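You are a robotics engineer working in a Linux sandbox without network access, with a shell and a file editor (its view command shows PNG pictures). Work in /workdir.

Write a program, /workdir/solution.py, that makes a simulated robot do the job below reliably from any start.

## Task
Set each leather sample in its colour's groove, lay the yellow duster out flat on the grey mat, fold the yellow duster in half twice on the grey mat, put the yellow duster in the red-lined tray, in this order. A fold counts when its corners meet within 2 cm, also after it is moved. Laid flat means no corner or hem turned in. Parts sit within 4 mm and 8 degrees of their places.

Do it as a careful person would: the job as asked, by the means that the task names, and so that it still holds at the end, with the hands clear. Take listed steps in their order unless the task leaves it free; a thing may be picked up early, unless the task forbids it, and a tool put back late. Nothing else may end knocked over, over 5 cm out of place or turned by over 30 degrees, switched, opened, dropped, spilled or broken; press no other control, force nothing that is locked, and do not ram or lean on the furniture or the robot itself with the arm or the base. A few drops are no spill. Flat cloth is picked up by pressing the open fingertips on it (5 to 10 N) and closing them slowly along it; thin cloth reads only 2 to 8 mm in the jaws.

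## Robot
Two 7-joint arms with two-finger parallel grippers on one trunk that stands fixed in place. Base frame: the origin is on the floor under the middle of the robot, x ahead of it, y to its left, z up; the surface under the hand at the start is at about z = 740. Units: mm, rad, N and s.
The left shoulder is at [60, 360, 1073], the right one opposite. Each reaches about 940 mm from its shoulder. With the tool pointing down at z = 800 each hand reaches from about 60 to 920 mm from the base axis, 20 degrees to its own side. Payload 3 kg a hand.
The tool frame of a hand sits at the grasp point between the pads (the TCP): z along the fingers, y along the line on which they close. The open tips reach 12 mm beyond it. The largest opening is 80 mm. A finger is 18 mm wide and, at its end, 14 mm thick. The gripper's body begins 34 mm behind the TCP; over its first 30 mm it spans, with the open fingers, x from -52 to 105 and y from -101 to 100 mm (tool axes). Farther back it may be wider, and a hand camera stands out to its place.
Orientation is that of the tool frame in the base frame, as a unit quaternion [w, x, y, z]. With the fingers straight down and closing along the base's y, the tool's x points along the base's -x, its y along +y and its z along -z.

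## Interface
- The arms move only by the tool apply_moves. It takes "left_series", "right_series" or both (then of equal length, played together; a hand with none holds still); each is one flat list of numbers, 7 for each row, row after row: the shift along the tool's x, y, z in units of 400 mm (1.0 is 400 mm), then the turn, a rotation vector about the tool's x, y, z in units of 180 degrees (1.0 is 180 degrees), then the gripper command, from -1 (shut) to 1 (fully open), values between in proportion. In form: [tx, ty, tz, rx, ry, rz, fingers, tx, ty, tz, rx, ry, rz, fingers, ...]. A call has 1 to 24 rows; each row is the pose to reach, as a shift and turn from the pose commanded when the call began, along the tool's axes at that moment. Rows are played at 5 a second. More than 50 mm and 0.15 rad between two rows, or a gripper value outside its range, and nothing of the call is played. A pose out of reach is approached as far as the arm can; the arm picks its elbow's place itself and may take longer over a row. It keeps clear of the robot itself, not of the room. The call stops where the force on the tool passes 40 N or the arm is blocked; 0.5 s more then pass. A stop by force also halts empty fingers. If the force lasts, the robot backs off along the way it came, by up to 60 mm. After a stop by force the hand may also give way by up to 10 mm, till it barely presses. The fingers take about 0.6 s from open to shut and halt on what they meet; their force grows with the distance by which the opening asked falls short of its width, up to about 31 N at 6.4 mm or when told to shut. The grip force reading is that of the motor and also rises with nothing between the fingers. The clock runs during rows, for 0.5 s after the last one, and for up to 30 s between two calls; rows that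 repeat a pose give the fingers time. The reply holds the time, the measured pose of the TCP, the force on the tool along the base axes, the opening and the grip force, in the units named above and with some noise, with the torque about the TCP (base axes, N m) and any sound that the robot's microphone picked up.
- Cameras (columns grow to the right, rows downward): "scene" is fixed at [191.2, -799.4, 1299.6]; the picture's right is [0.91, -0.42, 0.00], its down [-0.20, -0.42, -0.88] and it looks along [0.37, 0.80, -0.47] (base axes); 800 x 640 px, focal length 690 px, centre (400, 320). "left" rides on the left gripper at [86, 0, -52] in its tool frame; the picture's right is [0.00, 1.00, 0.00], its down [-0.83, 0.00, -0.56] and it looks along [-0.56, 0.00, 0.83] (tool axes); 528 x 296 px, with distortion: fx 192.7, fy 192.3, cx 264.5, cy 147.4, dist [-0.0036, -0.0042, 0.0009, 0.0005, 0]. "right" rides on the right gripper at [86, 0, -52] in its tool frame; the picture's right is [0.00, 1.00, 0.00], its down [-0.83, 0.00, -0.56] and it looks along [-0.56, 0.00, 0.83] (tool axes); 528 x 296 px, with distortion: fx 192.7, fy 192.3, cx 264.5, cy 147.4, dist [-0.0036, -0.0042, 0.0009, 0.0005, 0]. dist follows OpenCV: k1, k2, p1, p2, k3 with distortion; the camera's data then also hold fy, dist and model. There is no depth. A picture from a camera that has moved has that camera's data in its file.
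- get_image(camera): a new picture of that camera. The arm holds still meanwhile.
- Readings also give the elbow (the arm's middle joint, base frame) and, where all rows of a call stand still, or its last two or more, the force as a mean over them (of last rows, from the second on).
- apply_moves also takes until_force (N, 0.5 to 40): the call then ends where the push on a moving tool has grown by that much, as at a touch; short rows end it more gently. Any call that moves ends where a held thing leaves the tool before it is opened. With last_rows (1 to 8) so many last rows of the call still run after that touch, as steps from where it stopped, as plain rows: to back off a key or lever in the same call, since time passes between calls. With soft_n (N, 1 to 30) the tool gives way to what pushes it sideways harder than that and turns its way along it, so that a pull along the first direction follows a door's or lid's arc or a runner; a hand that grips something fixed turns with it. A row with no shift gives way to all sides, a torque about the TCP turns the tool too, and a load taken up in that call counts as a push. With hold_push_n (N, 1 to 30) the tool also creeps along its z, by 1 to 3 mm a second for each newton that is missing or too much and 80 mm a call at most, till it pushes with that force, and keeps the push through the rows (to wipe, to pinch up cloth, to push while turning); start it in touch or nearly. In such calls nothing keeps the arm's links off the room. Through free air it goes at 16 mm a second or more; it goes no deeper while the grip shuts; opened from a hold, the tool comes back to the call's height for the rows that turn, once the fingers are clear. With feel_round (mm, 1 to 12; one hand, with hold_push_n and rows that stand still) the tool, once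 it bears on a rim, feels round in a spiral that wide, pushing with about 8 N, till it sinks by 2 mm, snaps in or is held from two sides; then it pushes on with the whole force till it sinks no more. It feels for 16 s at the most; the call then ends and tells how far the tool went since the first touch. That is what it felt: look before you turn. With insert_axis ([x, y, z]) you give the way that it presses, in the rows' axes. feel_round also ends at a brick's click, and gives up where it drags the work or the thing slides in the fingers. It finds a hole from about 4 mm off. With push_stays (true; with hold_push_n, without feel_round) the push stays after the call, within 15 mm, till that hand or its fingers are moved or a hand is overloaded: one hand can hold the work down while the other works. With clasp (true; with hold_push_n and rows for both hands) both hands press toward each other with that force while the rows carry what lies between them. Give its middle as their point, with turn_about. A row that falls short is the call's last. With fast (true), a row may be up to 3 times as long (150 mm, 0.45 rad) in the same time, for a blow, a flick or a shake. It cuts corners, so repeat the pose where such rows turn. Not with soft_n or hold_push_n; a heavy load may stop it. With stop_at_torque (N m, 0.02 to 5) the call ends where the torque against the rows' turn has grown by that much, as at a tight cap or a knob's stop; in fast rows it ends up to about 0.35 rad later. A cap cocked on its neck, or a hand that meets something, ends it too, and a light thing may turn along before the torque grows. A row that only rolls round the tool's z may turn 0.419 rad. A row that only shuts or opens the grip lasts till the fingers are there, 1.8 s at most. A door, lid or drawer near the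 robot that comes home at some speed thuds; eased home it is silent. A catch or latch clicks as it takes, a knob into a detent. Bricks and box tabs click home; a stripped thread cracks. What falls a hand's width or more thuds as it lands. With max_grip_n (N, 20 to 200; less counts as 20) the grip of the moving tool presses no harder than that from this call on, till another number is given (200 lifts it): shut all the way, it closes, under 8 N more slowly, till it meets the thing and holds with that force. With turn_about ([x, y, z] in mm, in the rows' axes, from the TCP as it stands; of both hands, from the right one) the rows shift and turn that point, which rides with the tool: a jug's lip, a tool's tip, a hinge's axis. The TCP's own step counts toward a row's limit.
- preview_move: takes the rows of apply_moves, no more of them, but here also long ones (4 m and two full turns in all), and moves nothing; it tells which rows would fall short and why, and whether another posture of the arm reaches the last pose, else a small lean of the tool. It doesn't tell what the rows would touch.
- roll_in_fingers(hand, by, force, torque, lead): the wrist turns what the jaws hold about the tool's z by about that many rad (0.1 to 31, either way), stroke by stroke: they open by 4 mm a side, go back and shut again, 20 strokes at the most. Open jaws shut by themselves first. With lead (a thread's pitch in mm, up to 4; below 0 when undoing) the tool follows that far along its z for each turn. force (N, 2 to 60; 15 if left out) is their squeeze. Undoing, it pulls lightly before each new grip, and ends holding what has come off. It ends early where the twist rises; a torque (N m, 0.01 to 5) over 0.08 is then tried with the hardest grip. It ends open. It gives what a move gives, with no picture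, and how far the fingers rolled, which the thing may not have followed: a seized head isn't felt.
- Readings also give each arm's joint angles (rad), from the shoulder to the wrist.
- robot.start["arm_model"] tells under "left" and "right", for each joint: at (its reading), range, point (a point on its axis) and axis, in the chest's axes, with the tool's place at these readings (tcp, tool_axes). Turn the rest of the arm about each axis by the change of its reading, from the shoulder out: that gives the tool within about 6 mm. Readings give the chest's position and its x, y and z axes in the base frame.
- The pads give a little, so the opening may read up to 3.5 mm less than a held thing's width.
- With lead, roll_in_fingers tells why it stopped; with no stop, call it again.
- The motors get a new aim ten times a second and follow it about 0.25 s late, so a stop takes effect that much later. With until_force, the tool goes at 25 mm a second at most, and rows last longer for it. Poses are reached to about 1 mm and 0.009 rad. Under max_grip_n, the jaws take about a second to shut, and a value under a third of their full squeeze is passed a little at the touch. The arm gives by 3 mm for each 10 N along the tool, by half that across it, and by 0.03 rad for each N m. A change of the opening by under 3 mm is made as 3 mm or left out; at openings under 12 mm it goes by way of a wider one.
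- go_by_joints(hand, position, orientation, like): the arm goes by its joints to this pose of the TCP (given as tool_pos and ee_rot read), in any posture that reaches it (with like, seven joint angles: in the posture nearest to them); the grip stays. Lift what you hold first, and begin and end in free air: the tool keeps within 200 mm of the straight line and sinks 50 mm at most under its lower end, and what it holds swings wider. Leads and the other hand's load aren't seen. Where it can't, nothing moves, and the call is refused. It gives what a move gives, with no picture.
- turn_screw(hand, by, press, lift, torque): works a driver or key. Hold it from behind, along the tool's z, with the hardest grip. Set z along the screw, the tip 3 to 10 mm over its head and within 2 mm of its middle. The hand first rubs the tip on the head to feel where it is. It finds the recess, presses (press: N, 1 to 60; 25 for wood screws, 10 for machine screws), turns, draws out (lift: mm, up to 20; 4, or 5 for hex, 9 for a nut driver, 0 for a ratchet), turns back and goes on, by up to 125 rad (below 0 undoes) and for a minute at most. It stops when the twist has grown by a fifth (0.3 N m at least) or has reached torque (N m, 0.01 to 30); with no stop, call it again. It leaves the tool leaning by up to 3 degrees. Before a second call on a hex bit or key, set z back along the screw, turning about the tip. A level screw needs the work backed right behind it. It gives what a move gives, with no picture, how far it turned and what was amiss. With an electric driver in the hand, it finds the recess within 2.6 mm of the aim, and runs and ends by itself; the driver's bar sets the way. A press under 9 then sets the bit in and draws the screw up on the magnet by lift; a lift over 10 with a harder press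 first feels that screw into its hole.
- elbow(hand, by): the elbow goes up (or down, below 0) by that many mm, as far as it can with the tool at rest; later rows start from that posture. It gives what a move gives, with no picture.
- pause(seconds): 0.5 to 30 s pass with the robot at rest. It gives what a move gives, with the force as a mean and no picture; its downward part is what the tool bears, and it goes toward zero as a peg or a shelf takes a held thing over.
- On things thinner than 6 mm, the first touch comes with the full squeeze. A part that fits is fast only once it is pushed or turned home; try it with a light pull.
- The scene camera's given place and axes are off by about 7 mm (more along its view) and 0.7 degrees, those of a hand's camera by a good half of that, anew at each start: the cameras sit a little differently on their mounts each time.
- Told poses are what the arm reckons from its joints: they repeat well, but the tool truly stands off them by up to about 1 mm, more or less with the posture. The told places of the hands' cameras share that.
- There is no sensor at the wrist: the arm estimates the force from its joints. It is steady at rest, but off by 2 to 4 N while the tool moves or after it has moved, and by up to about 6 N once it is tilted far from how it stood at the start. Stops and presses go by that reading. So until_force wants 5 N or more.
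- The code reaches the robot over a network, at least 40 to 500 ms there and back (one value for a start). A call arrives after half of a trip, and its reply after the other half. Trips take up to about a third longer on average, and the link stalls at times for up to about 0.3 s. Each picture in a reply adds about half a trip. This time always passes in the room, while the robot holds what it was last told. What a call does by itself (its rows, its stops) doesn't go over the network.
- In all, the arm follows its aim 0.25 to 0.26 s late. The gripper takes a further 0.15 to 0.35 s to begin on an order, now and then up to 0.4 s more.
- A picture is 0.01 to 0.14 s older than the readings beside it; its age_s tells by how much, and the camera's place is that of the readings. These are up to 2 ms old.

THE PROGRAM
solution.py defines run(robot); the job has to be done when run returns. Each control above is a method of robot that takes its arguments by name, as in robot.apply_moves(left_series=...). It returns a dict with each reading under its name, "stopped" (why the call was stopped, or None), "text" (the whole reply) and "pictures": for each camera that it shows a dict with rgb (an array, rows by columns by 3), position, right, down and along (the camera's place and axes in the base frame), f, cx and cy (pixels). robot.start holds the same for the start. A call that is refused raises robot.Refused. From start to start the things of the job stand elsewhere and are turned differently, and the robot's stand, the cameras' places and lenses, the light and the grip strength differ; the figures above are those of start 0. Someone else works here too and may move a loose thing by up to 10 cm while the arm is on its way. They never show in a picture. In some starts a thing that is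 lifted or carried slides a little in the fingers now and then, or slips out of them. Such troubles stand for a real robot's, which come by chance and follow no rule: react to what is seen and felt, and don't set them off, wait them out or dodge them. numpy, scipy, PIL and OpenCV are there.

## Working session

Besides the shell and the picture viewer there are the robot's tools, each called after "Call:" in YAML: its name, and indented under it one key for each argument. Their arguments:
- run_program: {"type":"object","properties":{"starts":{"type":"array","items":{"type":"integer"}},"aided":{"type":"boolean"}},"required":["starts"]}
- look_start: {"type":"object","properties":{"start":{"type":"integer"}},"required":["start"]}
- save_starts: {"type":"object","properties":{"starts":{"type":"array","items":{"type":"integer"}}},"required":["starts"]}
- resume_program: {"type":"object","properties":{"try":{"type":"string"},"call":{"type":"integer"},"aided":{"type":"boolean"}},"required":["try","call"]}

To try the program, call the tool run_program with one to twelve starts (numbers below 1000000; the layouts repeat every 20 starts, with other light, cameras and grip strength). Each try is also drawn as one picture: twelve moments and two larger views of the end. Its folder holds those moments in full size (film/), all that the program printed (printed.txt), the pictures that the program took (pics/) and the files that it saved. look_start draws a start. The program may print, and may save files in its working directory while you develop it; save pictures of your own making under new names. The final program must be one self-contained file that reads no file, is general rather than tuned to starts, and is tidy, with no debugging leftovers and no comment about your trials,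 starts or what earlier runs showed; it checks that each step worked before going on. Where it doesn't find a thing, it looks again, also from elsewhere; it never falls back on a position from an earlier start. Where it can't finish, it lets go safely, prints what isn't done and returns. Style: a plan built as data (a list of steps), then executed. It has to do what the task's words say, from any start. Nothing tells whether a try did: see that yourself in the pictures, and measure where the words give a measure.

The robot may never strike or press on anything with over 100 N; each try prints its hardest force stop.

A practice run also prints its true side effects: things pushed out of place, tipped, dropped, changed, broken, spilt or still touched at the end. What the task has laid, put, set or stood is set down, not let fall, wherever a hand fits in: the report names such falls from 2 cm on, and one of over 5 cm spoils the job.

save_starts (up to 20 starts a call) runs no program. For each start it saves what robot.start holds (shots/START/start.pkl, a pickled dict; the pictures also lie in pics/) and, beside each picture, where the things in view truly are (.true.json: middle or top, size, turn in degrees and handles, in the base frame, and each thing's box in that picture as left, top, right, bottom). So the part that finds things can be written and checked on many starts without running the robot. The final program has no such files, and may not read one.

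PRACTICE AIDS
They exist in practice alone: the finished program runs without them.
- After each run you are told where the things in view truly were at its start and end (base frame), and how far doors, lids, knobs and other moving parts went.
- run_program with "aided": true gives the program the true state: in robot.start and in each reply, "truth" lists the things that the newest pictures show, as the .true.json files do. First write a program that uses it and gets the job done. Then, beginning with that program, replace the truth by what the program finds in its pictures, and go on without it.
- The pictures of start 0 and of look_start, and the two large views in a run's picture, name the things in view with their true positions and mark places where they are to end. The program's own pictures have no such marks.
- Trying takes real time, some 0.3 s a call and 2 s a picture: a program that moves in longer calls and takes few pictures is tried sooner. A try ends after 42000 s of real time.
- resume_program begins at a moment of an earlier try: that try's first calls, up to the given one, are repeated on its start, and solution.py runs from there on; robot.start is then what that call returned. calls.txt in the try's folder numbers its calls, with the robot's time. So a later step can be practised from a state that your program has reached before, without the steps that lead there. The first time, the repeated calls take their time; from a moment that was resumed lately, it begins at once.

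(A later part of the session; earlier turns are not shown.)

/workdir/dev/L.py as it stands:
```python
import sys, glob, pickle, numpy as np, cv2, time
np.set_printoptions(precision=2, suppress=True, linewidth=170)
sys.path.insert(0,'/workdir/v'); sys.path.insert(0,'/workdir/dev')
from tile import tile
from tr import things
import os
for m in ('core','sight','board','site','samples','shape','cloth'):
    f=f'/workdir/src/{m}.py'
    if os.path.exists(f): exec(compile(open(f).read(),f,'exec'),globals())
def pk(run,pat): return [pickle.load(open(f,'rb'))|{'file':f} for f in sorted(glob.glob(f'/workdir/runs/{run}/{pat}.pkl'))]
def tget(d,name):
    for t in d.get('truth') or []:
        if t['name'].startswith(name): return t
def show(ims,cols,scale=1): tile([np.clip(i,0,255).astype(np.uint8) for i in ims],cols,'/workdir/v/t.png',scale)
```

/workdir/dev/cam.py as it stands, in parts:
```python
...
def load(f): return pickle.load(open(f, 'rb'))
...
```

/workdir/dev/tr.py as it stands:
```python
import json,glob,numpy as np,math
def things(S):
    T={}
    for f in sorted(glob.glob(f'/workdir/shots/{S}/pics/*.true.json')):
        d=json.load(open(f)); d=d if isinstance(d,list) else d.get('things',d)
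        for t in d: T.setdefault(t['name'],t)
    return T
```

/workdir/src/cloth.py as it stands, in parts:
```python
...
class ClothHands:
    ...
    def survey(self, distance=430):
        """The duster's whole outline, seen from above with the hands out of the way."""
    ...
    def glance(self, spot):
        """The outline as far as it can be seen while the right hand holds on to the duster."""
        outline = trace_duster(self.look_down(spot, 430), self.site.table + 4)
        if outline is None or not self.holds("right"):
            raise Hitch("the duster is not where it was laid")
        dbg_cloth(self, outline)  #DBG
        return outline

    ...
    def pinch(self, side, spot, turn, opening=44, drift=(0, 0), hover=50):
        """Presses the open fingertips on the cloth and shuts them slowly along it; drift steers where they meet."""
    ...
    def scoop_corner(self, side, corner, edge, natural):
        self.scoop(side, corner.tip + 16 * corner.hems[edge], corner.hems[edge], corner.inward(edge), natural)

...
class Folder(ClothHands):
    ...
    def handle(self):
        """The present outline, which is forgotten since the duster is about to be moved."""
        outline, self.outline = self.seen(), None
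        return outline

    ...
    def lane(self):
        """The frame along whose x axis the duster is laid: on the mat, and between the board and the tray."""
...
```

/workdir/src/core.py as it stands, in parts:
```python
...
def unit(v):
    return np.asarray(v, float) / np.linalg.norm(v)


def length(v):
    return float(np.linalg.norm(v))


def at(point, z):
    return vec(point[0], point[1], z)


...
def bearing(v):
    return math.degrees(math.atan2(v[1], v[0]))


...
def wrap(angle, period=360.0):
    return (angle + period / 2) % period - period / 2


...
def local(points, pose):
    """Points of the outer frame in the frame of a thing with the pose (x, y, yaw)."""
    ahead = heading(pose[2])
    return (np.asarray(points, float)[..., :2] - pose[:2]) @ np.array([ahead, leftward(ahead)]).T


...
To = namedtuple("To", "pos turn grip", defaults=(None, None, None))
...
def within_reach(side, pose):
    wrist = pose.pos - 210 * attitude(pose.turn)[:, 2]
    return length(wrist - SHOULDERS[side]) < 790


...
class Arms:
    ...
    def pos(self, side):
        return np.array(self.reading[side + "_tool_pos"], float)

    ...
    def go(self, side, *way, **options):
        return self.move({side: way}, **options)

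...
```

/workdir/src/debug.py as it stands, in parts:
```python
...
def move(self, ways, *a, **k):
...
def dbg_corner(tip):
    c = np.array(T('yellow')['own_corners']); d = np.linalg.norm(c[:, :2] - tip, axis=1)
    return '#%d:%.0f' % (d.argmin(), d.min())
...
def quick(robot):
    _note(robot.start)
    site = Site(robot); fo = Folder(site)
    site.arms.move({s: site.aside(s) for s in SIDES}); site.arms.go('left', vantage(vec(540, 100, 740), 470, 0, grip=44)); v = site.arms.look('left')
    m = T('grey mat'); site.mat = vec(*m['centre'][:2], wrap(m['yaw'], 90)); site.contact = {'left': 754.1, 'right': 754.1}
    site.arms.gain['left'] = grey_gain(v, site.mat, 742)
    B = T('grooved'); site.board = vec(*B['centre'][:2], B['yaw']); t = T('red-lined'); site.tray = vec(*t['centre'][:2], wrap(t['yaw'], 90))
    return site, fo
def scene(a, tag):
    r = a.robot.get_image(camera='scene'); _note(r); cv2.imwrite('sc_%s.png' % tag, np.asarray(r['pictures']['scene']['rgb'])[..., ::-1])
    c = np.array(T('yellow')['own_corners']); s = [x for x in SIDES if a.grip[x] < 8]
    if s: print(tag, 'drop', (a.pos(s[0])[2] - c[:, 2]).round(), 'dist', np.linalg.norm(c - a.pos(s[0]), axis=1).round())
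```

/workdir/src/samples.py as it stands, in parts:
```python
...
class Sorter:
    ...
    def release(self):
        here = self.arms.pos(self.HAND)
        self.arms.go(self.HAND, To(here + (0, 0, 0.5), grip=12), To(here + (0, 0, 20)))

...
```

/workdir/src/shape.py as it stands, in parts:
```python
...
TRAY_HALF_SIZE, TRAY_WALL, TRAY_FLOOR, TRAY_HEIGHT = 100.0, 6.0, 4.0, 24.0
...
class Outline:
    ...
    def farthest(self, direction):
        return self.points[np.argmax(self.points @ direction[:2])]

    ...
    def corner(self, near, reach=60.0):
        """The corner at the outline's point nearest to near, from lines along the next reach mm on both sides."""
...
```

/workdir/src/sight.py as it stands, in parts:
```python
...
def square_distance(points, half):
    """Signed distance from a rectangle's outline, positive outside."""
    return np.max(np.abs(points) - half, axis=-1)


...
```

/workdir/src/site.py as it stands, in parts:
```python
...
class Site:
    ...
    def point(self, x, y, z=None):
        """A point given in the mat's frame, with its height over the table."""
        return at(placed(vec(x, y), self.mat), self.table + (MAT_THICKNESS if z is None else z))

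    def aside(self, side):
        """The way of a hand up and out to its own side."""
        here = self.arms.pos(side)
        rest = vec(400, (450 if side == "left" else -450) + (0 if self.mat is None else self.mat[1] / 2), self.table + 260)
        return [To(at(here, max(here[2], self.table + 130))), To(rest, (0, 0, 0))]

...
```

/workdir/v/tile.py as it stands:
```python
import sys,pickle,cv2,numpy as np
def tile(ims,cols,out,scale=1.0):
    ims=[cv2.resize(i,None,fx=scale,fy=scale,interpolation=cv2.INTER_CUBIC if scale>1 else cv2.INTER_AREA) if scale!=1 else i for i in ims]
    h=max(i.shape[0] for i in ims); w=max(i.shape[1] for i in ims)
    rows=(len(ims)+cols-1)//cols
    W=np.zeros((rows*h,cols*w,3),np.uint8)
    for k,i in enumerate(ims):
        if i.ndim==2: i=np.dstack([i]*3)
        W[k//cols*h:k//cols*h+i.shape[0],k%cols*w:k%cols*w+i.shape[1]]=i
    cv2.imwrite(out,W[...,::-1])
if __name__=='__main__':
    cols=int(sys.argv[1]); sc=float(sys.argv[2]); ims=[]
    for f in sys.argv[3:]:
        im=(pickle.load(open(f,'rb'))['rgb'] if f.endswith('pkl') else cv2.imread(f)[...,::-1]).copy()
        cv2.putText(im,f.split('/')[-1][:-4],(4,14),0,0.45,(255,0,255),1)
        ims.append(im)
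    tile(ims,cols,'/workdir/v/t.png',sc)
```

Call:
run_program:
  starts: [0,4,13,6]
  aided: true

```text
start 0: the program crashed; ended at 7 s after 3 calls; force stops 0; side effects: none; picture: runs/041_start0/film.png
truly, at the start (base frame, mm): grooved sample board middle [410.0, -253.0, 746.0], turned -92.0 degrees; tan leather sample middle [680.0, -247.0, 745.0], turned -104.0 degrees; black leather sample middle [544.0, -278.0, 745.0], turned -98.0 degrees; red leather sample middle [678.0, -319.0, 745.0], turned 60.0 degrees; teal leather sample middle [543.0, -163.0, 745.0], turned -90.0 degrees; brown studded leather sample middle [561.0, -335.0, 745.0], turned -89.0 degrees; silver glitter leather sample middle [559.0, -234.0, 745.0], turned -80.0 degrees; pink glitter leather sample middle [698.0, -171.0, 746.0], turned 162.0 degrees; yellow duster middle [708.0, 388.0, 757.0], its own corners [[816.0, 420.0, 741.0], [794.0, 338.0, 748.0], [585.0, 387.0, 741.0], [716.0, 471.0, 742.0]], 27% lying open; grey mat top [517.0, 60.0, 742.0], turned 90.0 degrees; cloth tray top [435.0, 366.0, 744.0], turned -92.0 degrees; sample leaflet middle [863.0, -224.0, 873.0], turned -92.0 degrees; red-lined tray middle [435.0, 366.0, 752.0], turned -92.0 degrees; blue-lined tray middle [682.0, -505.0, 750.0], turned -90.0 degrees; folded teal t-shirt middle [473.0, -502.0, 771.0], turned -89.0 degrees
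truly, at the end (base frame, mm): grooved sample board middle [410.0, -253.0, 746.0], turned -92.0 degrees; tan leather sample middle [680.0, -247.0, 745.0], turned -104.0 degrees; black leather sample middle [544.0, -278.0, 745.0], turned -98.0 degrees; red leather sample middle [678.0, -319.0, 745.0], turned 60.0 degrees; teal leather sample middle [543.0, -163.0, 745.0], turned -90.0 degrees; brown studded leather sample middle [561.0, -335.0, 745.0], turned -89.0 degrees; silver glitter leather sample middle [559.0, -234.0, 745.0], turned -80.0 degrees; pink glitter leather sample middle [698.0, -171.0, 746.0], turned 162.0 degrees; yellow duster middle [708.0, 388.0, 757.0], its own corners [[816.0, 420.0, 741.0], [794.0, 338.0, 748.0], [585.0, 387.0, 741.0], [716.0, 471.0, 742.0]], 27% lying open; grey mat top [517.0, 60.0, 742.0], turned 90.0 degrees; cloth tray top [435.0, 366.0, 744.0], turned -92.0 degrees; folded teal t-shirt middle [473.0, -502.0, 771.0], turned -89.0 degrees; folded teal t-shirt middle [476.0, -498.0, 750.0], turned -91.0 degrees; pink tin middle [457.0, -705.0, 755.0], turned -90.0 degrees; blue-lined tray middle [682.0, -505.0, 750.0], turned -90.0 degrees
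Traceback (most recent call last):
  File "solution.py", line 1719, in run
    site, fo = quick(robot); a = site.arms
               ~~~~~^^^^^^^
  File "solution.py", line 1705, in quick
    m = T('grey mat'); site.mat = vec(*m['centre'][:2], wrap(m['yaw'], 90)); site.contact = {'left': 754.1, 'right': 754.1}
                                       ~^^^^^^^^^^
KeyError: 'centre'

start 4: the program crashed; ended at 7 s after 3 calls; force stops 0; side effects: none; picture: runs/041_start4/film.png
truly, at the start (base frame, mm): grooved sample board middle [403.0, -454.0, 746.0], turned -87.0 degrees; tan leather sample middle [704.0, -443.0, 745.0], turned -90.0 degrees; black leather sample middle [551.0, -465.0, 745.0], turned -84.0 degrees; red leather sample middle [651.0, -532.0, 745.0], turned -103.0 degrees; teal leather sample middle [554.0, -370.0, 745.0], turned 71.0 degrees; brown studded leather sample middle [546.0, -520.0, 745.0], turned -117.0 degrees; silver glitter leather sample middle [545.0, -428.0, 745.0], turned -90.0 degrees; pink glitter leather sample middle [699.0, -375.0, 745.0], turned -87.0 degrees; yellow duster middle [703.0, 198.0, 756.0], its own corners [[764.0, 268.0, 741.0], [796.0, 193.0, 741.0], [627.0, 170.0, 741.0], [678.0, 280.0, 741.0]], 26% lying open; grey mat top [517.0, -140.0, 742.0], turned 90.0 degrees; cloth tray top [435.0, 183.0, 744.0], turned -90.0 degrees; red-lined tray middle [435.0, 183.0, 752.0], turned -90.0 degrees; folded teal t-shirt middle [473.0, -702.0, 771.0], turned -89.0 degrees; folded teal t-shirt middle [476.0, -698.0, 750.0], turned -91.0 degrees
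truly, at the end (base frame, mm): grooved sample board middle [403.0, -454.0, 746.0], turned -87.0 degrees; tan leather sample middle [704.0, -443.0, 745.0], turned -90.0 degrees; black leather sample middle [551.0, -465.0, 745.0], turned -84.0 degrees; red leather sample middle [651.0, -532.0, 745.0], turned -103.0 degrees; teal leather sample middle [554.0, -370.0, 745.0], turned 71.0 degrees; brown studded leather sample middle [546.0, -520.0, 745.0], turned -117.0 degrees; silver glitter leather sample middle [545.0, -428.0, 745.0], turned -90.0 degrees; pink glitter leather sample middle [699.0, -375.0, 745.0], turned -87.0 degrees; yellow duster middle [703.0, 198.0, 756.0], its own corners [[764.0, 268.0, 741.0], [796.0, 193.0, 741.0], [627.0, 170.0, 741.0], [678.0, 280.0, 741.0]], 26% lying open; grey mat top [517.0, -140.0, 742.0], turned 90.0 degrees; cloth tray top [435.0, 183.0, 744.0], turned -90.0 degrees; folded teal t-shirt middle [473.0, -702.0, 771.0], turned -89.0 degrees; folded teal t-shirt middle [476.0, -698.0, 750.0], turned -91.0 degrees; red-lined tray middle [435.0, 183.0, 752.0], turned -90.0 degrees
Traceback (most recent call last):
  File "solution.py", line 1719, in run
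    site, fo = quick(robot); a = site.arms
               ~~~~~^^^^^^^
  File "solution.py", line 1705, in quick
    m = T('grey mat'); site.mat = vec(*m['centre'][:2], wrap(m['yaw'], 90)); site.contact = {'left': 754.1, 'right': 754.1}
                                       ~^^^^^^^^^^
KeyError: 'centre'

start 13: the program crashed; ended at 5 s after 3 calls; force stops 0; side effects: none; picture: runs/041_start13/film.png
truly, at the start (base frame, mm): grooved sample board middle [350.0, -280.0, 748.0], turned 75.0 degrees; tan leather sample middle [614.0, -340.0, 745.0], turned -93.0 degrees; black leather sample middle [512.0, -381.0, 745.0], turned -87.0 degrees; red leather sample middle [638.0, -387.0, 745.0], turned -76.0 degrees; teal leather sample middle [519.0, -248.0, 747.0], turned 5.0 degrees; brown studded leather sample middle [637.0, -441.0, 745.0], turned -74.0 degrees; silver glitter leather sample middle [499.0, -322.0, 745.0], turned -89.0 degrees; pink glitter leather sample middle [606.0, -272.0, 745.0], turned 128.0 degrees; yellow duster middle [657.0, 306.0, 757.0], its own corners [[749.0, 354.0, 741.0], [752.0, 270.0, 741.0], [562.0, 304.0, 742.0], [643.0, 391.0, 741.0]], 26% lying open; grey mat top [467.0, -40.0, 742.0], turned 90.0 degrees; cloth tray top [369.0, 273.0, 744.0], turned -94.0 degrees; sample leaflet middle [813.0, -261.0, 873.0], turned -88.0 degrees; red-lined tray middle [369.0, 273.0, 752.0], turned -94.0 degrees; folded teal t-shirt middle [423.0, -602.0, 771.0], turned -89.0 degrees
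truly, at the end (base frame, mm): grooved sample board middle [350.0, -280.0, 748.0], turned 75.0 degrees; tan leather sample middle [614.0, -340.0, 745.0], turned -93.0 degrees; black leather sample middle [512.0, -381.0, 745.0], turned -87.0 degrees; red leather sample middle [638.0, -387.0, 745.0], turned -76.0 degrees; teal leather sample middle [519.0, -248.0, 747.0], turned 5.0 degrees; brown studded leather sample middle [637.0, -441.0, 745.0], turned -74.0 degrees; silver glitter leather sample middle [499.0, -322.0, 745.0], turned -89.0 degrees; pink glitter leather sample middle [606.0, -272.0, 745.0], turned 128.0 degrees; yellow duster middle [657.0, 306.0, 757.0], its own corners [[749.0, 354.0, 741.0], [752.0, 270.0, 741.0], [562.0, 304.0, 742.0], [643.0, 391.0, 741.0]], 26% lying open; grey mat top [467.0, -40.0, 742.0], turned 90.0 degrees; cloth tray top [369.0, 273.0, 744.0], turned -94.0 degrees; folded teal t-shirt middle [423.0, -602.0, 771.0], turned -89.0 degrees; folded teal t-shirt middle [426.0, -598.0, 750.0], turned -91.0 degrees; blue-lined tray middle [632.0, -605.0, 750.0], turned -90.0 degrees; pink tin middle [407.0, -805.0, 755.0], turned -90.0 degrees
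Traceback (most recent call last):
  File "solution.py", line 1719, in run
    site, fo = quick(robot); a = site.arms
               ~~~~~^^^^^^^
  File "solution.py", line 1705, in quick
    m = T('grey mat'); site.mat = vec(*m['centre'][:2], wrap(m['yaw'], 90)); site.contact = {'left': 754.1, 'right': 754.1}
                                       ~^^^^^^^^^^
KeyError: 'centre'

start 6: the program crashed; ended at 6 s after 3 calls; force stops 0; side effects: none; picture: runs/041_start6/film.png
truly, at the start (base frame, mm): grooved sample board middle [345.0, -317.0, 748.0], turned -80.0 degrees; tan leather sample middle [697.0, -302.0, 745.0], turned 176.0 degrees; black leather sample middle [543.0, -418.0, 745.0], turned -80.0 degrees; red leather sample middle [642.0, -485.0, 745.0], turned -106.0 degrees; teal leather sample middle [505.0, -327.0, 745.0], turned -99.0 degrees; brown studded leather sample middle [439.0, -485.0, 745.0], turned -79.0 degrees; silver glitter leather sample middle [499.0, -376.0, 745.0], turned -85.0 degrees; pink glitter leather sample middle [604.0, -336.0, 745.0], turned -35.0 degrees; yellow duster middle [638.0, 241.0, 757.0], its own corners [[724.0, 275.0, 741.0], [723.0, 190.0, 741.0], [563.0, 280.0, 741.0], [645.0, 333.0, 741.0]], 22% lying open; grey mat top [467.0, -90.0, 742.0], turned 90.0 degrees; cloth tray top [387.0, 206.0, 744.0], turned -91.0 degrees; red-lined tray middle [387.0, 206.0, 752.0], turned -91.0 degrees; sample leaflet middle [816.0, -305.0, 873.0], turned -90.0 degrees
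truly, at the end (base frame, mm): grooved sample board middle [345.0, -317.0, 748.0], turned -80.0 degrees; tan leather sample middle [697.0, -302.0, 745.0], turned 176.0 degrees; black leather sample middle [543.0, -418.0, 745.0], turned -80.0 degrees; red leather sample middle [642.0, -485.0, 745.0], turned -106.0 degrees; teal leather sample middle [505.0, -327.0, 745.0], turned -99.0 degrees; brown studded leather sample middle [439.0, -485.0, 745.0], turned -79.0 degrees; silver glitter leather sample middle [499.0, -376.0, 745.0], turned -85.0 degrees; pink glitter leather sample middle [604.0, -336.0, 745.0], turned -35.0 degrees; yellow duster middle [638.0, 241.0, 757.0], its own corners [[724.0, 275.0, 741.0], [723.0, 190.0, 741.0], [563.0, 280.0, 741.0], [645.0, 333.0, 741.0]], 22% lying open; grey mat top [467.0, -90.0, 742.0], turned 90.0 degrees; cloth tray top [387.0, 206.0, 744.0], turned -91.0 degrees; folded teal t-shirt middle [423.0, -652.0, 771.0], turned -89.0 degrees; folded teal t-shirt middle [426.0, -648.0, 750.0], turned -91.0 degrees; blue-lined tray middle [632.0, -655.0, 750.0], turned -90.0 degrees
Traceback (most recent call last):
  File "solution.py", line 1719, in run
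    site, fo = quick(robot); a = site.arms
               ~~~~~^^^^^^^
  File "solution.py", line 1705, in quick
    m = T('grey mat'); site.mat = vec(*m['centre'][:2], wrap(m['yaw'], 90)); site.contact = {'left': 754.1, 'right': 754.1}
                                       ~^^^^^^^^^^
KeyError: 'centre'
```

```bash
cd /workdir/src; python3 - <<'E'
import json
t=json.load(open('/workdir/shots/0/pics/000_scene.true.json')); print([x for x in (t if isinstance(t,list) else t['things']) if x['name'] in('grey mat','red-lined tray')])
E
sed -i "s/site.mat = vec(\*m\['centre'\]\[:2\]/site.mat = vec(*m['top'][:2]/" debug.py; ./build.sh core.py sight.py board.py site.py samples.py shape.py cloth.py debug.py x6.py
```

```text
[{'name': 'grey mat', 'top': [517.0, 60.0, 742.0], 'size': [390.0, 390.0], 'yaw': 90.0}, {'name': 'red-lined tray', 'centre': [435.0, 366.0, 752.0], 'size': [200.0, 200.0, 24.0], 'yaw': -92.0, 'tilt': 0, 'foot_top_z': [740.0, 764.0], 'box': [201, 259, 332, 330]}]
built
```

Call:
run_program:
  starts: [0,13,6]
  aided: true

```text
start 0: the program ran to its end; ended at 120 s after 53 calls; force stops 0; side effects: duster is still touched; picture: runs/042_start0/film.png
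truly, at the start (base frame, mm): grooved sample board middle [410.0, -253.0, 746.0], turned -92.0 degrees; tan leather sample middle [680.0, -247.0, 745.0], turned -104.0 degrees; black leather sample middle [544.0, -278.0, 745.0], turned -98.0 degrees; red leather sample middle [678.0, -319.0, 745.0], turned 60.0 degrees; teal leather sample middle [543.0, -163.0, 745.0], turned -90.0 degrees; brown studded leather sample middle [561.0, -335.0, 745.0], turned -89.0 degrees; silver glitter leather sample middle [559.0, -234.0, 745.0], turned -80.0 degrees; pink glitter leather sample middle [698.0, -171.0, 746.0], turned 162.0 degrees; yellow duster middle [708.0, 388.0, 757.0], its own corners [[816.0, 420.0, 741.0], [794.0, 338.0, 748.0], [585.0, 387.0, 741.0], [716.0, 471.0, 742.0]], 27% lying open; grey mat top [517.0, 60.0, 742.0], turned 90.0 degrees; cloth tray top [435.0, 366.0, 744.0], turned -92.0 degrees; sample leaflet middle [863.0, -224.0, 873.0], turned -92.0 degrees; red-lined tray middle [435.0, 366.0, 752.0], turned -92.0 degrees; blue-lined tray middle [682.0, -505.0, 750.0], turned -90.0 degrees; folded teal t-shirt middle [473.0, -502.0, 771.0], turned -89.0 degrees
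truly, at the end (base frame, mm): grooved sample board middle [410.0, -253.0, 746.0], turned -92.0 degrees; tan leather sample middle [680.0, -247.0, 745.0], turned -104.0 degrees; black leather sample middle [544.0, -278.0, 745.0], turned -98.0 degrees; red leather sample middle [678.0, -319.0, 745.0], turned 60.0 degrees; teal leather sample middle [543.0, -163.0, 745.0], turned -90.0 degrees; brown studded leather sample middle [561.0, -335.0, 745.0], turned -89.0 degrees; silver glitter leather sample middle [559.0, -234.0, 745.0], turned -80.0 degrees; pink glitter leather sample middle [698.0, -171.0, 746.0], turned 162.0 degrees; yellow duster middle [562.0, 17.0, 756.0], its own corners [[468.0, 144.0, 769.0], [573.0, 82.0, 743.0], [665.0, -141.0, 756.0], [472.0, 12.0, 743.0]], 36% lying open; grey mat top [517.0, 60.0, 742.0], turned 90.0 degrees; cloth tray top [435.0, 366.0, 744.0], turned -92.0 degrees; sample leaflet middle [863.0, -224.0, 873.0], turned -92.0 degrees; blue-lined tray middle [682.0, -505.0, 750.0], turned -90.0 degrees; folded teal t-shirt middle [476.0, -498.0, 750.0], turned -91.0 degrees; red-lined tray middle [435.0, 366.0, 752.0], turned -92.0 degrees; folded teal t-shirt middle [473.0, -502.0, 771.0], turned -89.0 degrees
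[1 t9 open 0.27 cov 0.25]
z1.0 w3.7 h1 drop [ 61. 116. 170.  56.] dist [121. 133. 179.  72.]
h1y drop [ 66. 122. 180.  70.] dist [120. 136. 184.  79.]
h1x drop [ 69. 125. 182.  68.] dist [119. 136. 186.  78.]
h1z drop [ 68. 124. 182.  68.] dist [118. 136. 185.  79.]
[3 t62 open 0.22 cov 0.19]
A 57 [168.  22.] 13 #2:12 z-0.1 w1.8 h2 drop [361. 248.  12. 230.] dist [369. 261.  12. 233.]
h2y drop [366. 248.  12. 232.] dist [368. 262.  12. 235.]
h2x drop [367. 251.  12. 235.] dist [368. 262.  12. 237.]
h2z drop [367. 249.  12. 235.] dist [369. 263.  12. 237.]
[4 t119 open 0.36 cov 0.31]
kite drop [-1. 25. 12. 25.] dist [346. 242.  12. 248.]
119.0 297

start 13: the program ran to its end; ended at 111 s after 53 calls; force stops 0; side effects: duster is still touched; picture: runs/042_start13/film.png
truly, at the start (base frame, mm): grooved sample board middle [350.0, -280.0, 748.0], turned 75.0 degrees; tan leather sample middle [614.0, -340.0, 745.0], turned -93.0 degrees; black leather sample middle [512.0, -381.0, 745.0], turned -87.0 degrees; red leather sample middle [638.0, -387.0, 745.0], turned -76.0 degrees; teal leather sample middle [519.0, -248.0, 747.0], turned 5.0 degrees; brown studded leather sample middle [637.0, -441.0, 745.0], turned -74.0 degrees; silver glitter leather sample middle [499.0, -322.0, 745.0], turned -89.0 degrees; pink glitter leather sample middle [606.0, -272.0, 745.0], turned 128.0 degrees; yellow duster middle [657.0, 306.0, 757.0], its own corners [[749.0, 354.0, 741.0], [752.0, 270.0, 741.0], [562.0, 304.0, 742.0], [643.0, 391.0, 741.0]], 26% lying open; grey mat top [467.0, -40.0, 742.0], turned 90.0 degrees; cloth tray top [369.0, 273.0, 744.0], turned -94.0 degrees; sample leaflet middle [813.0, -261.0, 873.0], turned -88.0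 degrees; red-lined tray middle [369.0, 273.0, 752.0], turned -94.0 degrees; folded teal t-shirt middle [423.0, -602.0, 771.0], turned -89.0 degrees
truly, at the end (base frame, mm): grooved sample board middle [350.0, -280.0, 748.0], turned 75.0 degrees; tan leather sample middle [614.0, -340.0, 745.0], turned -93.0 degrees; black leather sample middle [512.0, -381.0, 745.0], turned -87.0 degrees; red leather sample middle [638.0, -387.0, 745.0], turned -76.0 degrees; teal leather sample middle [519.0, -248.0, 747.0], turned 5.0 degrees; brown studded leather sample middle [637.0, -441.0, 745.0], turned -74.0 degrees; silver glitter leather sample middle [499.0, -322.0, 745.0], turned -89.0 degrees; pink glitter leather sample middle [606.0, -272.0, 745.0], turned 128.0 degrees; yellow duster middle [512.0, -84.0, 749.0], its own corners [[394.0, 3.0, 761.0], [442.0, -54.0, 754.0], [614.0, -241.0, 769.0], [456.0, -43.0, 747.0]], 33% lying open; grey mat top [467.0, -40.0, 742.0], turned 90.0 degrees; cloth tray top [369.0, 273.0, 744.0], turned -94.0 degrees; sample leaflet middle [813.0, -261.0, 873.0], turned -88.0 degrees; blue-lined tray middle [632.0, -605.0, 750.0], turned -90.0 degrees; folded teal t-shirt middle [426.0, -598.0, 750.0], turned -91.0 degrees; folded teal t-shirt middle [423.0, -602.0, 771.0], turned -89.0 degrees; red-lined tray middle [369.0, 273.0, 752.0], turned -94.0 degrees
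[1 t8 open 0.26 cov 0.24]
z1.0 w3.9 h1 drop [ 67.  71. 159.  80.] dist [121. 111. 164.  87.]
h1y drop [ 74.  80. 160.  82.] dist [121. 111. 165.  87.]
h1x drop [ 77.  82. 162.  84.] dist [117. 109. 167.  88.]
h1z drop [ 78.  82. 162.  85.] dist [118. 108. 167.  89.]
[3 t58 open 0.20 cov 0.18]
A 48 [100. 122.] 7 #2:7 z0.2 w1.6 h2 drop [386. 260.  -2. 258.] dist [389. 263.   4. 263.]
h2y drop [388. 264.  -2. 260.] dist [392. 268.   4. 267.]
h2x drop [388. 265.  -2. 262.] dist [391. 267.   4. 267.]
h2z drop [389. 263.  -2. 260.] dist [390. 265.   4. 264.]
[4 t110 open 0.33 cov 0.30]
kite drop [ 7. 14. -1. 21.] dist [329. 255.   3. 254.]
110.2 326

start 6: the program ran to its end; ended at 126 s after 51 calls; force stops 0; side effects: duster is still touched; picture: runs/042_start6/film.png
truly, at the start (base frame, mm): grooved sample board middle [345.0, -317.0, 748.0], turned -80.0 degrees; tan leather sample middle [697.0, -302.0, 745.0], turned 176.0 degrees; black leather sample middle [543.0, -418.0, 745.0], turned -80.0 degrees; red leather sample middle [642.0, -485.0, 745.0], turned -106.0 degrees; teal leather sample middle [505.0, -327.0, 745.0], turned -99.0 degrees; brown studded leather sample middle [439.0, -485.0, 745.0], turned -79.0 degrees; silver glitter leather sample middle [499.0, -376.0, 745.0], turned -85.0 degrees; pink glitter leather sample middle [604.0, -336.0, 745.0], turned -35.0 degrees; yellow duster middle [638.0, 241.0, 757.0], its own corners [[724.0, 275.0, 741.0], [723.0, 190.0, 741.0], [563.0, 280.0, 741.0], [645.0, 333.0, 741.0]], 22% lying open; grey mat top [467.0, -90.0, 742.0], turned 90.0 degrees; cloth tray top [387.0, 206.0, 744.0], turned -91.0 degrees; red-lined tray middle [387.0, 206.0, 752.0], turned -91.0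 degrees; sample leaflet middle [816.0, -305.0, 873.0], turned -90.0 degrees
truly, at the end (base frame, mm): grooved sample board middle [345.0, -317.0, 748.0], turned -80.0 degrees; tan leather sample middle [697.0, -302.0, 745.0], turned 176.0 degrees; black leather sample middle [543.0, -418.0, 745.0], turned -80.0 degrees; red leather sample middle [642.0, -485.0, 745.0], turned -106.0 degrees; teal leather sample middle [505.0, -327.0, 745.0], turned -99.0 degrees; brown studded leather sample middle [439.0, -485.0, 745.0], turned -79.0 degrees; silver glitter leather sample middle [499.0, -376.0, 745.0], turned -85.0 degrees; pink glitter leather sample middle [604.0, -336.0, 745.0], turned -35.0 degrees; yellow duster middle [525.0, -196.0, 752.0], its own corners [[431.0, -102.0, 744.0], [552.0, -197.0, 748.0], [576.0, -211.0, 753.0], [456.0, -55.0, 743.0]], 43% lying open; grey mat top [467.0, -90.0, 742.0], turned 90.0 degrees; cloth tray top [387.0, 206.0, 744.0], turned -91.0 degrees; sample leaflet middle [816.0, -305.0, 873.0], turned -90.0 degrees; blue-lined tray middle [632.0, -655.0, 750.0], turned -90.0 degrees; red-lined tray middle [387.0, 206.0, 752.0], turned -91.0 degrees; folded teal t-shirt middle [426.0, -648.0, 750.0], turned -91.0 degrees; folded teal t-shirt middle [423.0, -652.0, 771.0], turned -89.0 degrees
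[1 t11 open 0.22 cov 0.18]
z1.2 w3.7 h1 drop [ 60. 185. 146.  77.] dist [118. 191. 156.  82.]
h1y drop [ 65. 188. 147.  77.] dist [118. 193. 161.  82.]
h1x drop [ 66. 191. 149.  77.] dist [118. 195. 164.  82.]
h1z drop [ 66. 192. 149.  77.] dist [118. 196. 164.  82.]
[2 t65 open 0.27 cov 0.27]
A 161 [16. 45.] 0 #1:29 z3.1 w2.2 h2 drop [306. 110.  60. 296.] dist [311. 115.  84. 301.]
h2y drop [308. 118.  70. 302.] dist [311. 120.  85. 304.]
h2x drop [307. 120.  72. 301.] dist [311. 121.  83. 305.]
h2z drop [306. 120.  70. 301.] dist [311. 121.  85. 305.]
[3 t125 open 0.43 cov 0.40]
kite drop [25. 21. 16. 26.] dist [266. 116.  91. 287.]
125.2 338
```

```bash
cd /workdir/dev; cat > sc.py <<'E'
# usage: sc.py cols RUN:tag,tag ... -> crops of scene pictures round the duster
from L import *
ims=[]
for a in sys.argv[2:]:
    run,ts=a.split(':')
    for t in ts.split(','):
        im=cv2.imread(f'/workdir/runs/{run}/sc_{t}.png')[...,::-1]
        f=im.astype(int); m=(f[...,0]-f[...,2]>70)&(f[...,1]-f[...,2]>55)
        lab,n=ndimage.label(m); k=1+np.argmax(np.bincount(lab.ravel())[1:]); ys,xs=np.nonzero(lab==k)
        R=int(os.environ.get('R',170)); cy,cx=np.clip(int((ys.min()+ys.max())/2),R,640-R),np.clip(int((xs.min()+xs.max())/2),R,800-R)
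        c=cv2.resize(im[cy-R:cy+R,cx-R:cx+R].copy(),(340,340)); cv2.putText(c,run.split('start')[1]+' '+t,(4,14),0,0.5,(255,0,255),1); ims.append(c)
show(ims,int(sys.argv[1]))
E
python3 sc.py 4 042_start0:h1,h2,h2z,kite 042_start13:h1,h2,h2z,kite 042_start6:h1,h2,h2z,kite
```

```text
(no output)
```

View /workdir/v/t.png

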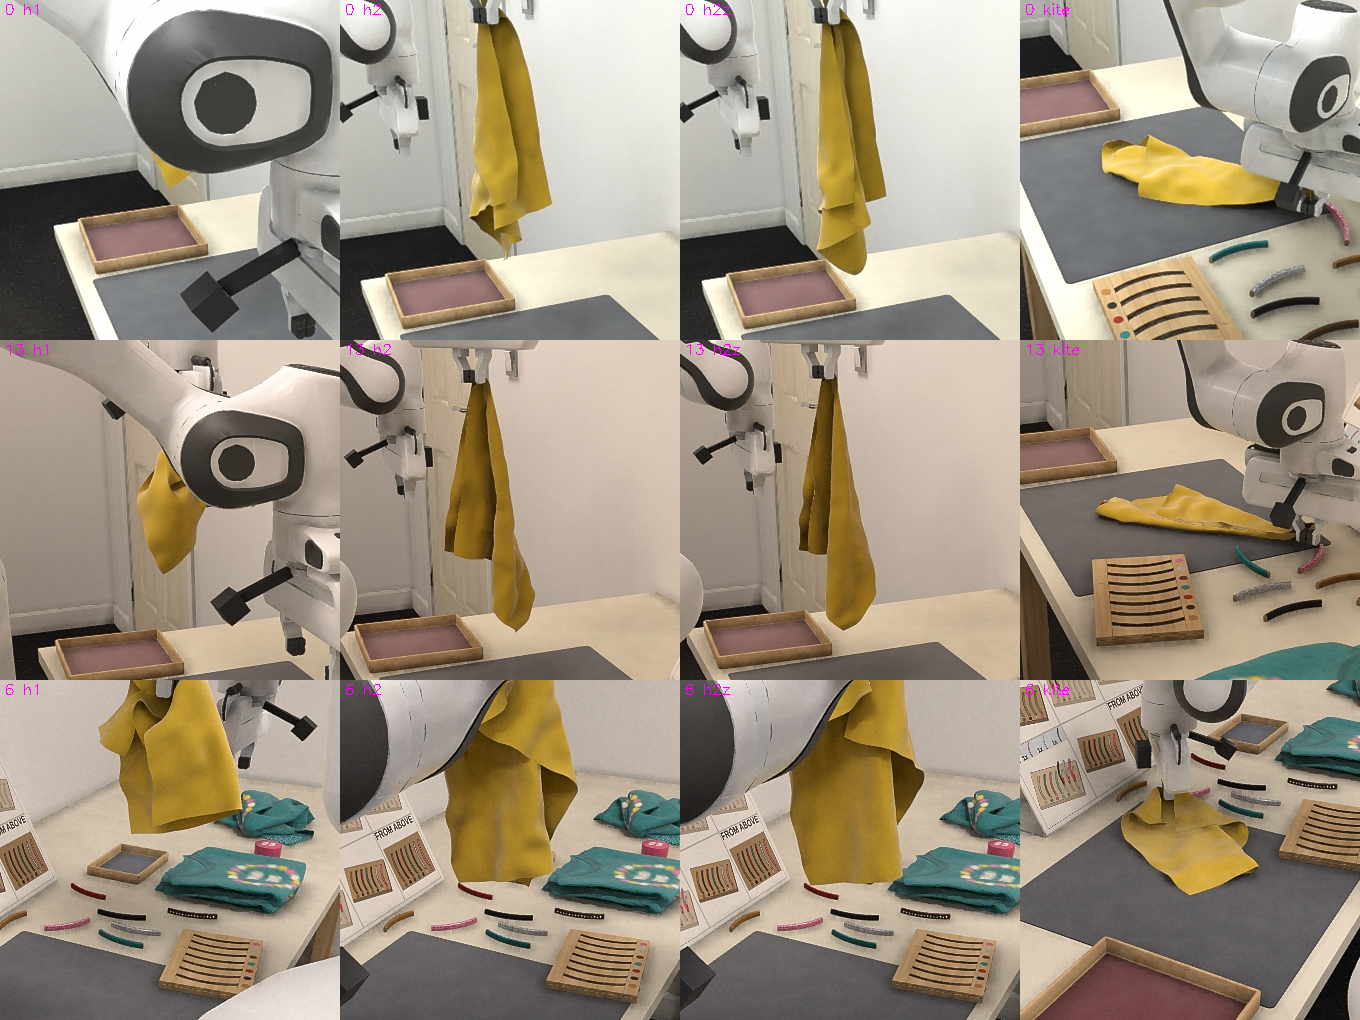

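```bash
cd /workdir/src; grep -n "BOARD_HALF_SIZE =\|def square_distance\|def on_mat" -A3 sight.py board.py | head -30; cat > x6.py <<'E'
def line(fo, side, start, end, yaw, prof, step):
    site, a = fo.site, fo.arms
    start, end = site.point(*start), site.point(*end)
    here = a.pos(side); top = site.table + prof[0][1]
    a.go(side, To(at(here + 0.2 * (start - here), site.table + 200)), To(at(here + 0.5 * (start - here), top + 20), (yaw, 0, 0)), To(at(start, top)), To(at(start, top + 1)), step=30)
    a.go(side, *(To(at(start + s * (end - start), site.table + z)) for s, z in prof[1:]), step=step)
    return unit((start - end)[:2])
def run(robot):
  try:
    site, fo = quick(robot); a = site.arms
    heap = fo.handle(); lane = fo.lane()
    free = [p for p in heap.points if within_reach('left', To(at(p, site.table + 100), (0, 0, 0))) and square_distance(local(p, site.tray), TRAY_HALF_SIZE) > 35]
    tip = max(free, key=lambda p: length(p - heap.middle)); inward = unit(heap.middle - tip)
    print('tip', dbg_corner(tip), end=' ')
    fo.pinch("left", tip + 22 * inward, (-20 + wrap(bearing(inward) + 110, 180), 0, 0), 52, hover=90)
    tailward = line(fo, 'left', (-90, -70), (130, 330), 0, ((0, 390), (0.5, 230), (0.92, 45), (1, 30)), 30); scene(a, 's1')
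    fo.release('left'); fo.spot = site.point(50, 170)
    rope = fo.survey()
    first = rope.corner(rope.farthest(tailward), 45)
    print('A', round(first.angle), np.round(first.runs), round(first.blunt), dbg_corner(first.tip), end=' ')
    a.move({"left": site.aside("left")})
    fo.scoop_corner("right", first, int(np.argmax(first.runs)), site.mat[2] + 50)
    for tag, prof, step in (('v1', ((0, 410), (0.45, 300), (0.94, 45), (1, 28)), 22), ('v2', ((0, 410), (0.45, 300), (0.94, 45), (1, 28)), 48),
                            ('v3', ((0, 400), (0.3, 345), (0.65, 240), (0.96, 50), (1, 28)), 30), ('v0', ((0, 410), (0.92, 43), (1, 28)), 48)):
        a.move({"left": site.aside("left")})
        line(fo, 'right', (-160, 190), (150, -200), 37, prof, step); fo.glance(site.point(0, 90)); scene(a, tag)
  except Exception as e: print('HITCH', repr(e), traceback.format_exc()[-300:])
  print(a.reading['time_s'], round(_time.time() - _T0))
E
./build.sh core.py sight.py board.py site.py samples.py shape.py cloth.py debug.py x6.py
```

```text
sight.py:60:def square_distance(points, half):
sight.py-61-    """Signed distance from a rectangle's outline, positive outside."""
sight.py-62-    return np.max(np.abs(points) - half, axis=-1)
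sight.py-63-
--
sight.py:108:def on_mat(points, mat):
sight.py-109-    """Signed distance from the mat's outline, negative on the mat."""
sight.py-110-    return square_distance(local(points, mat), MAT_SIDE / 2)
sight.py-111-
--
board.py:11:BOARD_HALF_SIZE = vec(98, 64)
board.py-12-BOARD_HEIGHT = 13.0
board.py-13-LEAFLET_HALF_WIDTH, LEAFLET_SLOPE = 210.0, 0.73
board.py-14-TABLE_TONE, GROOVE_TONE = vec(-0.3, 0.06, 0.18), vec(-1.1, 0.05, 0.09)
built
```

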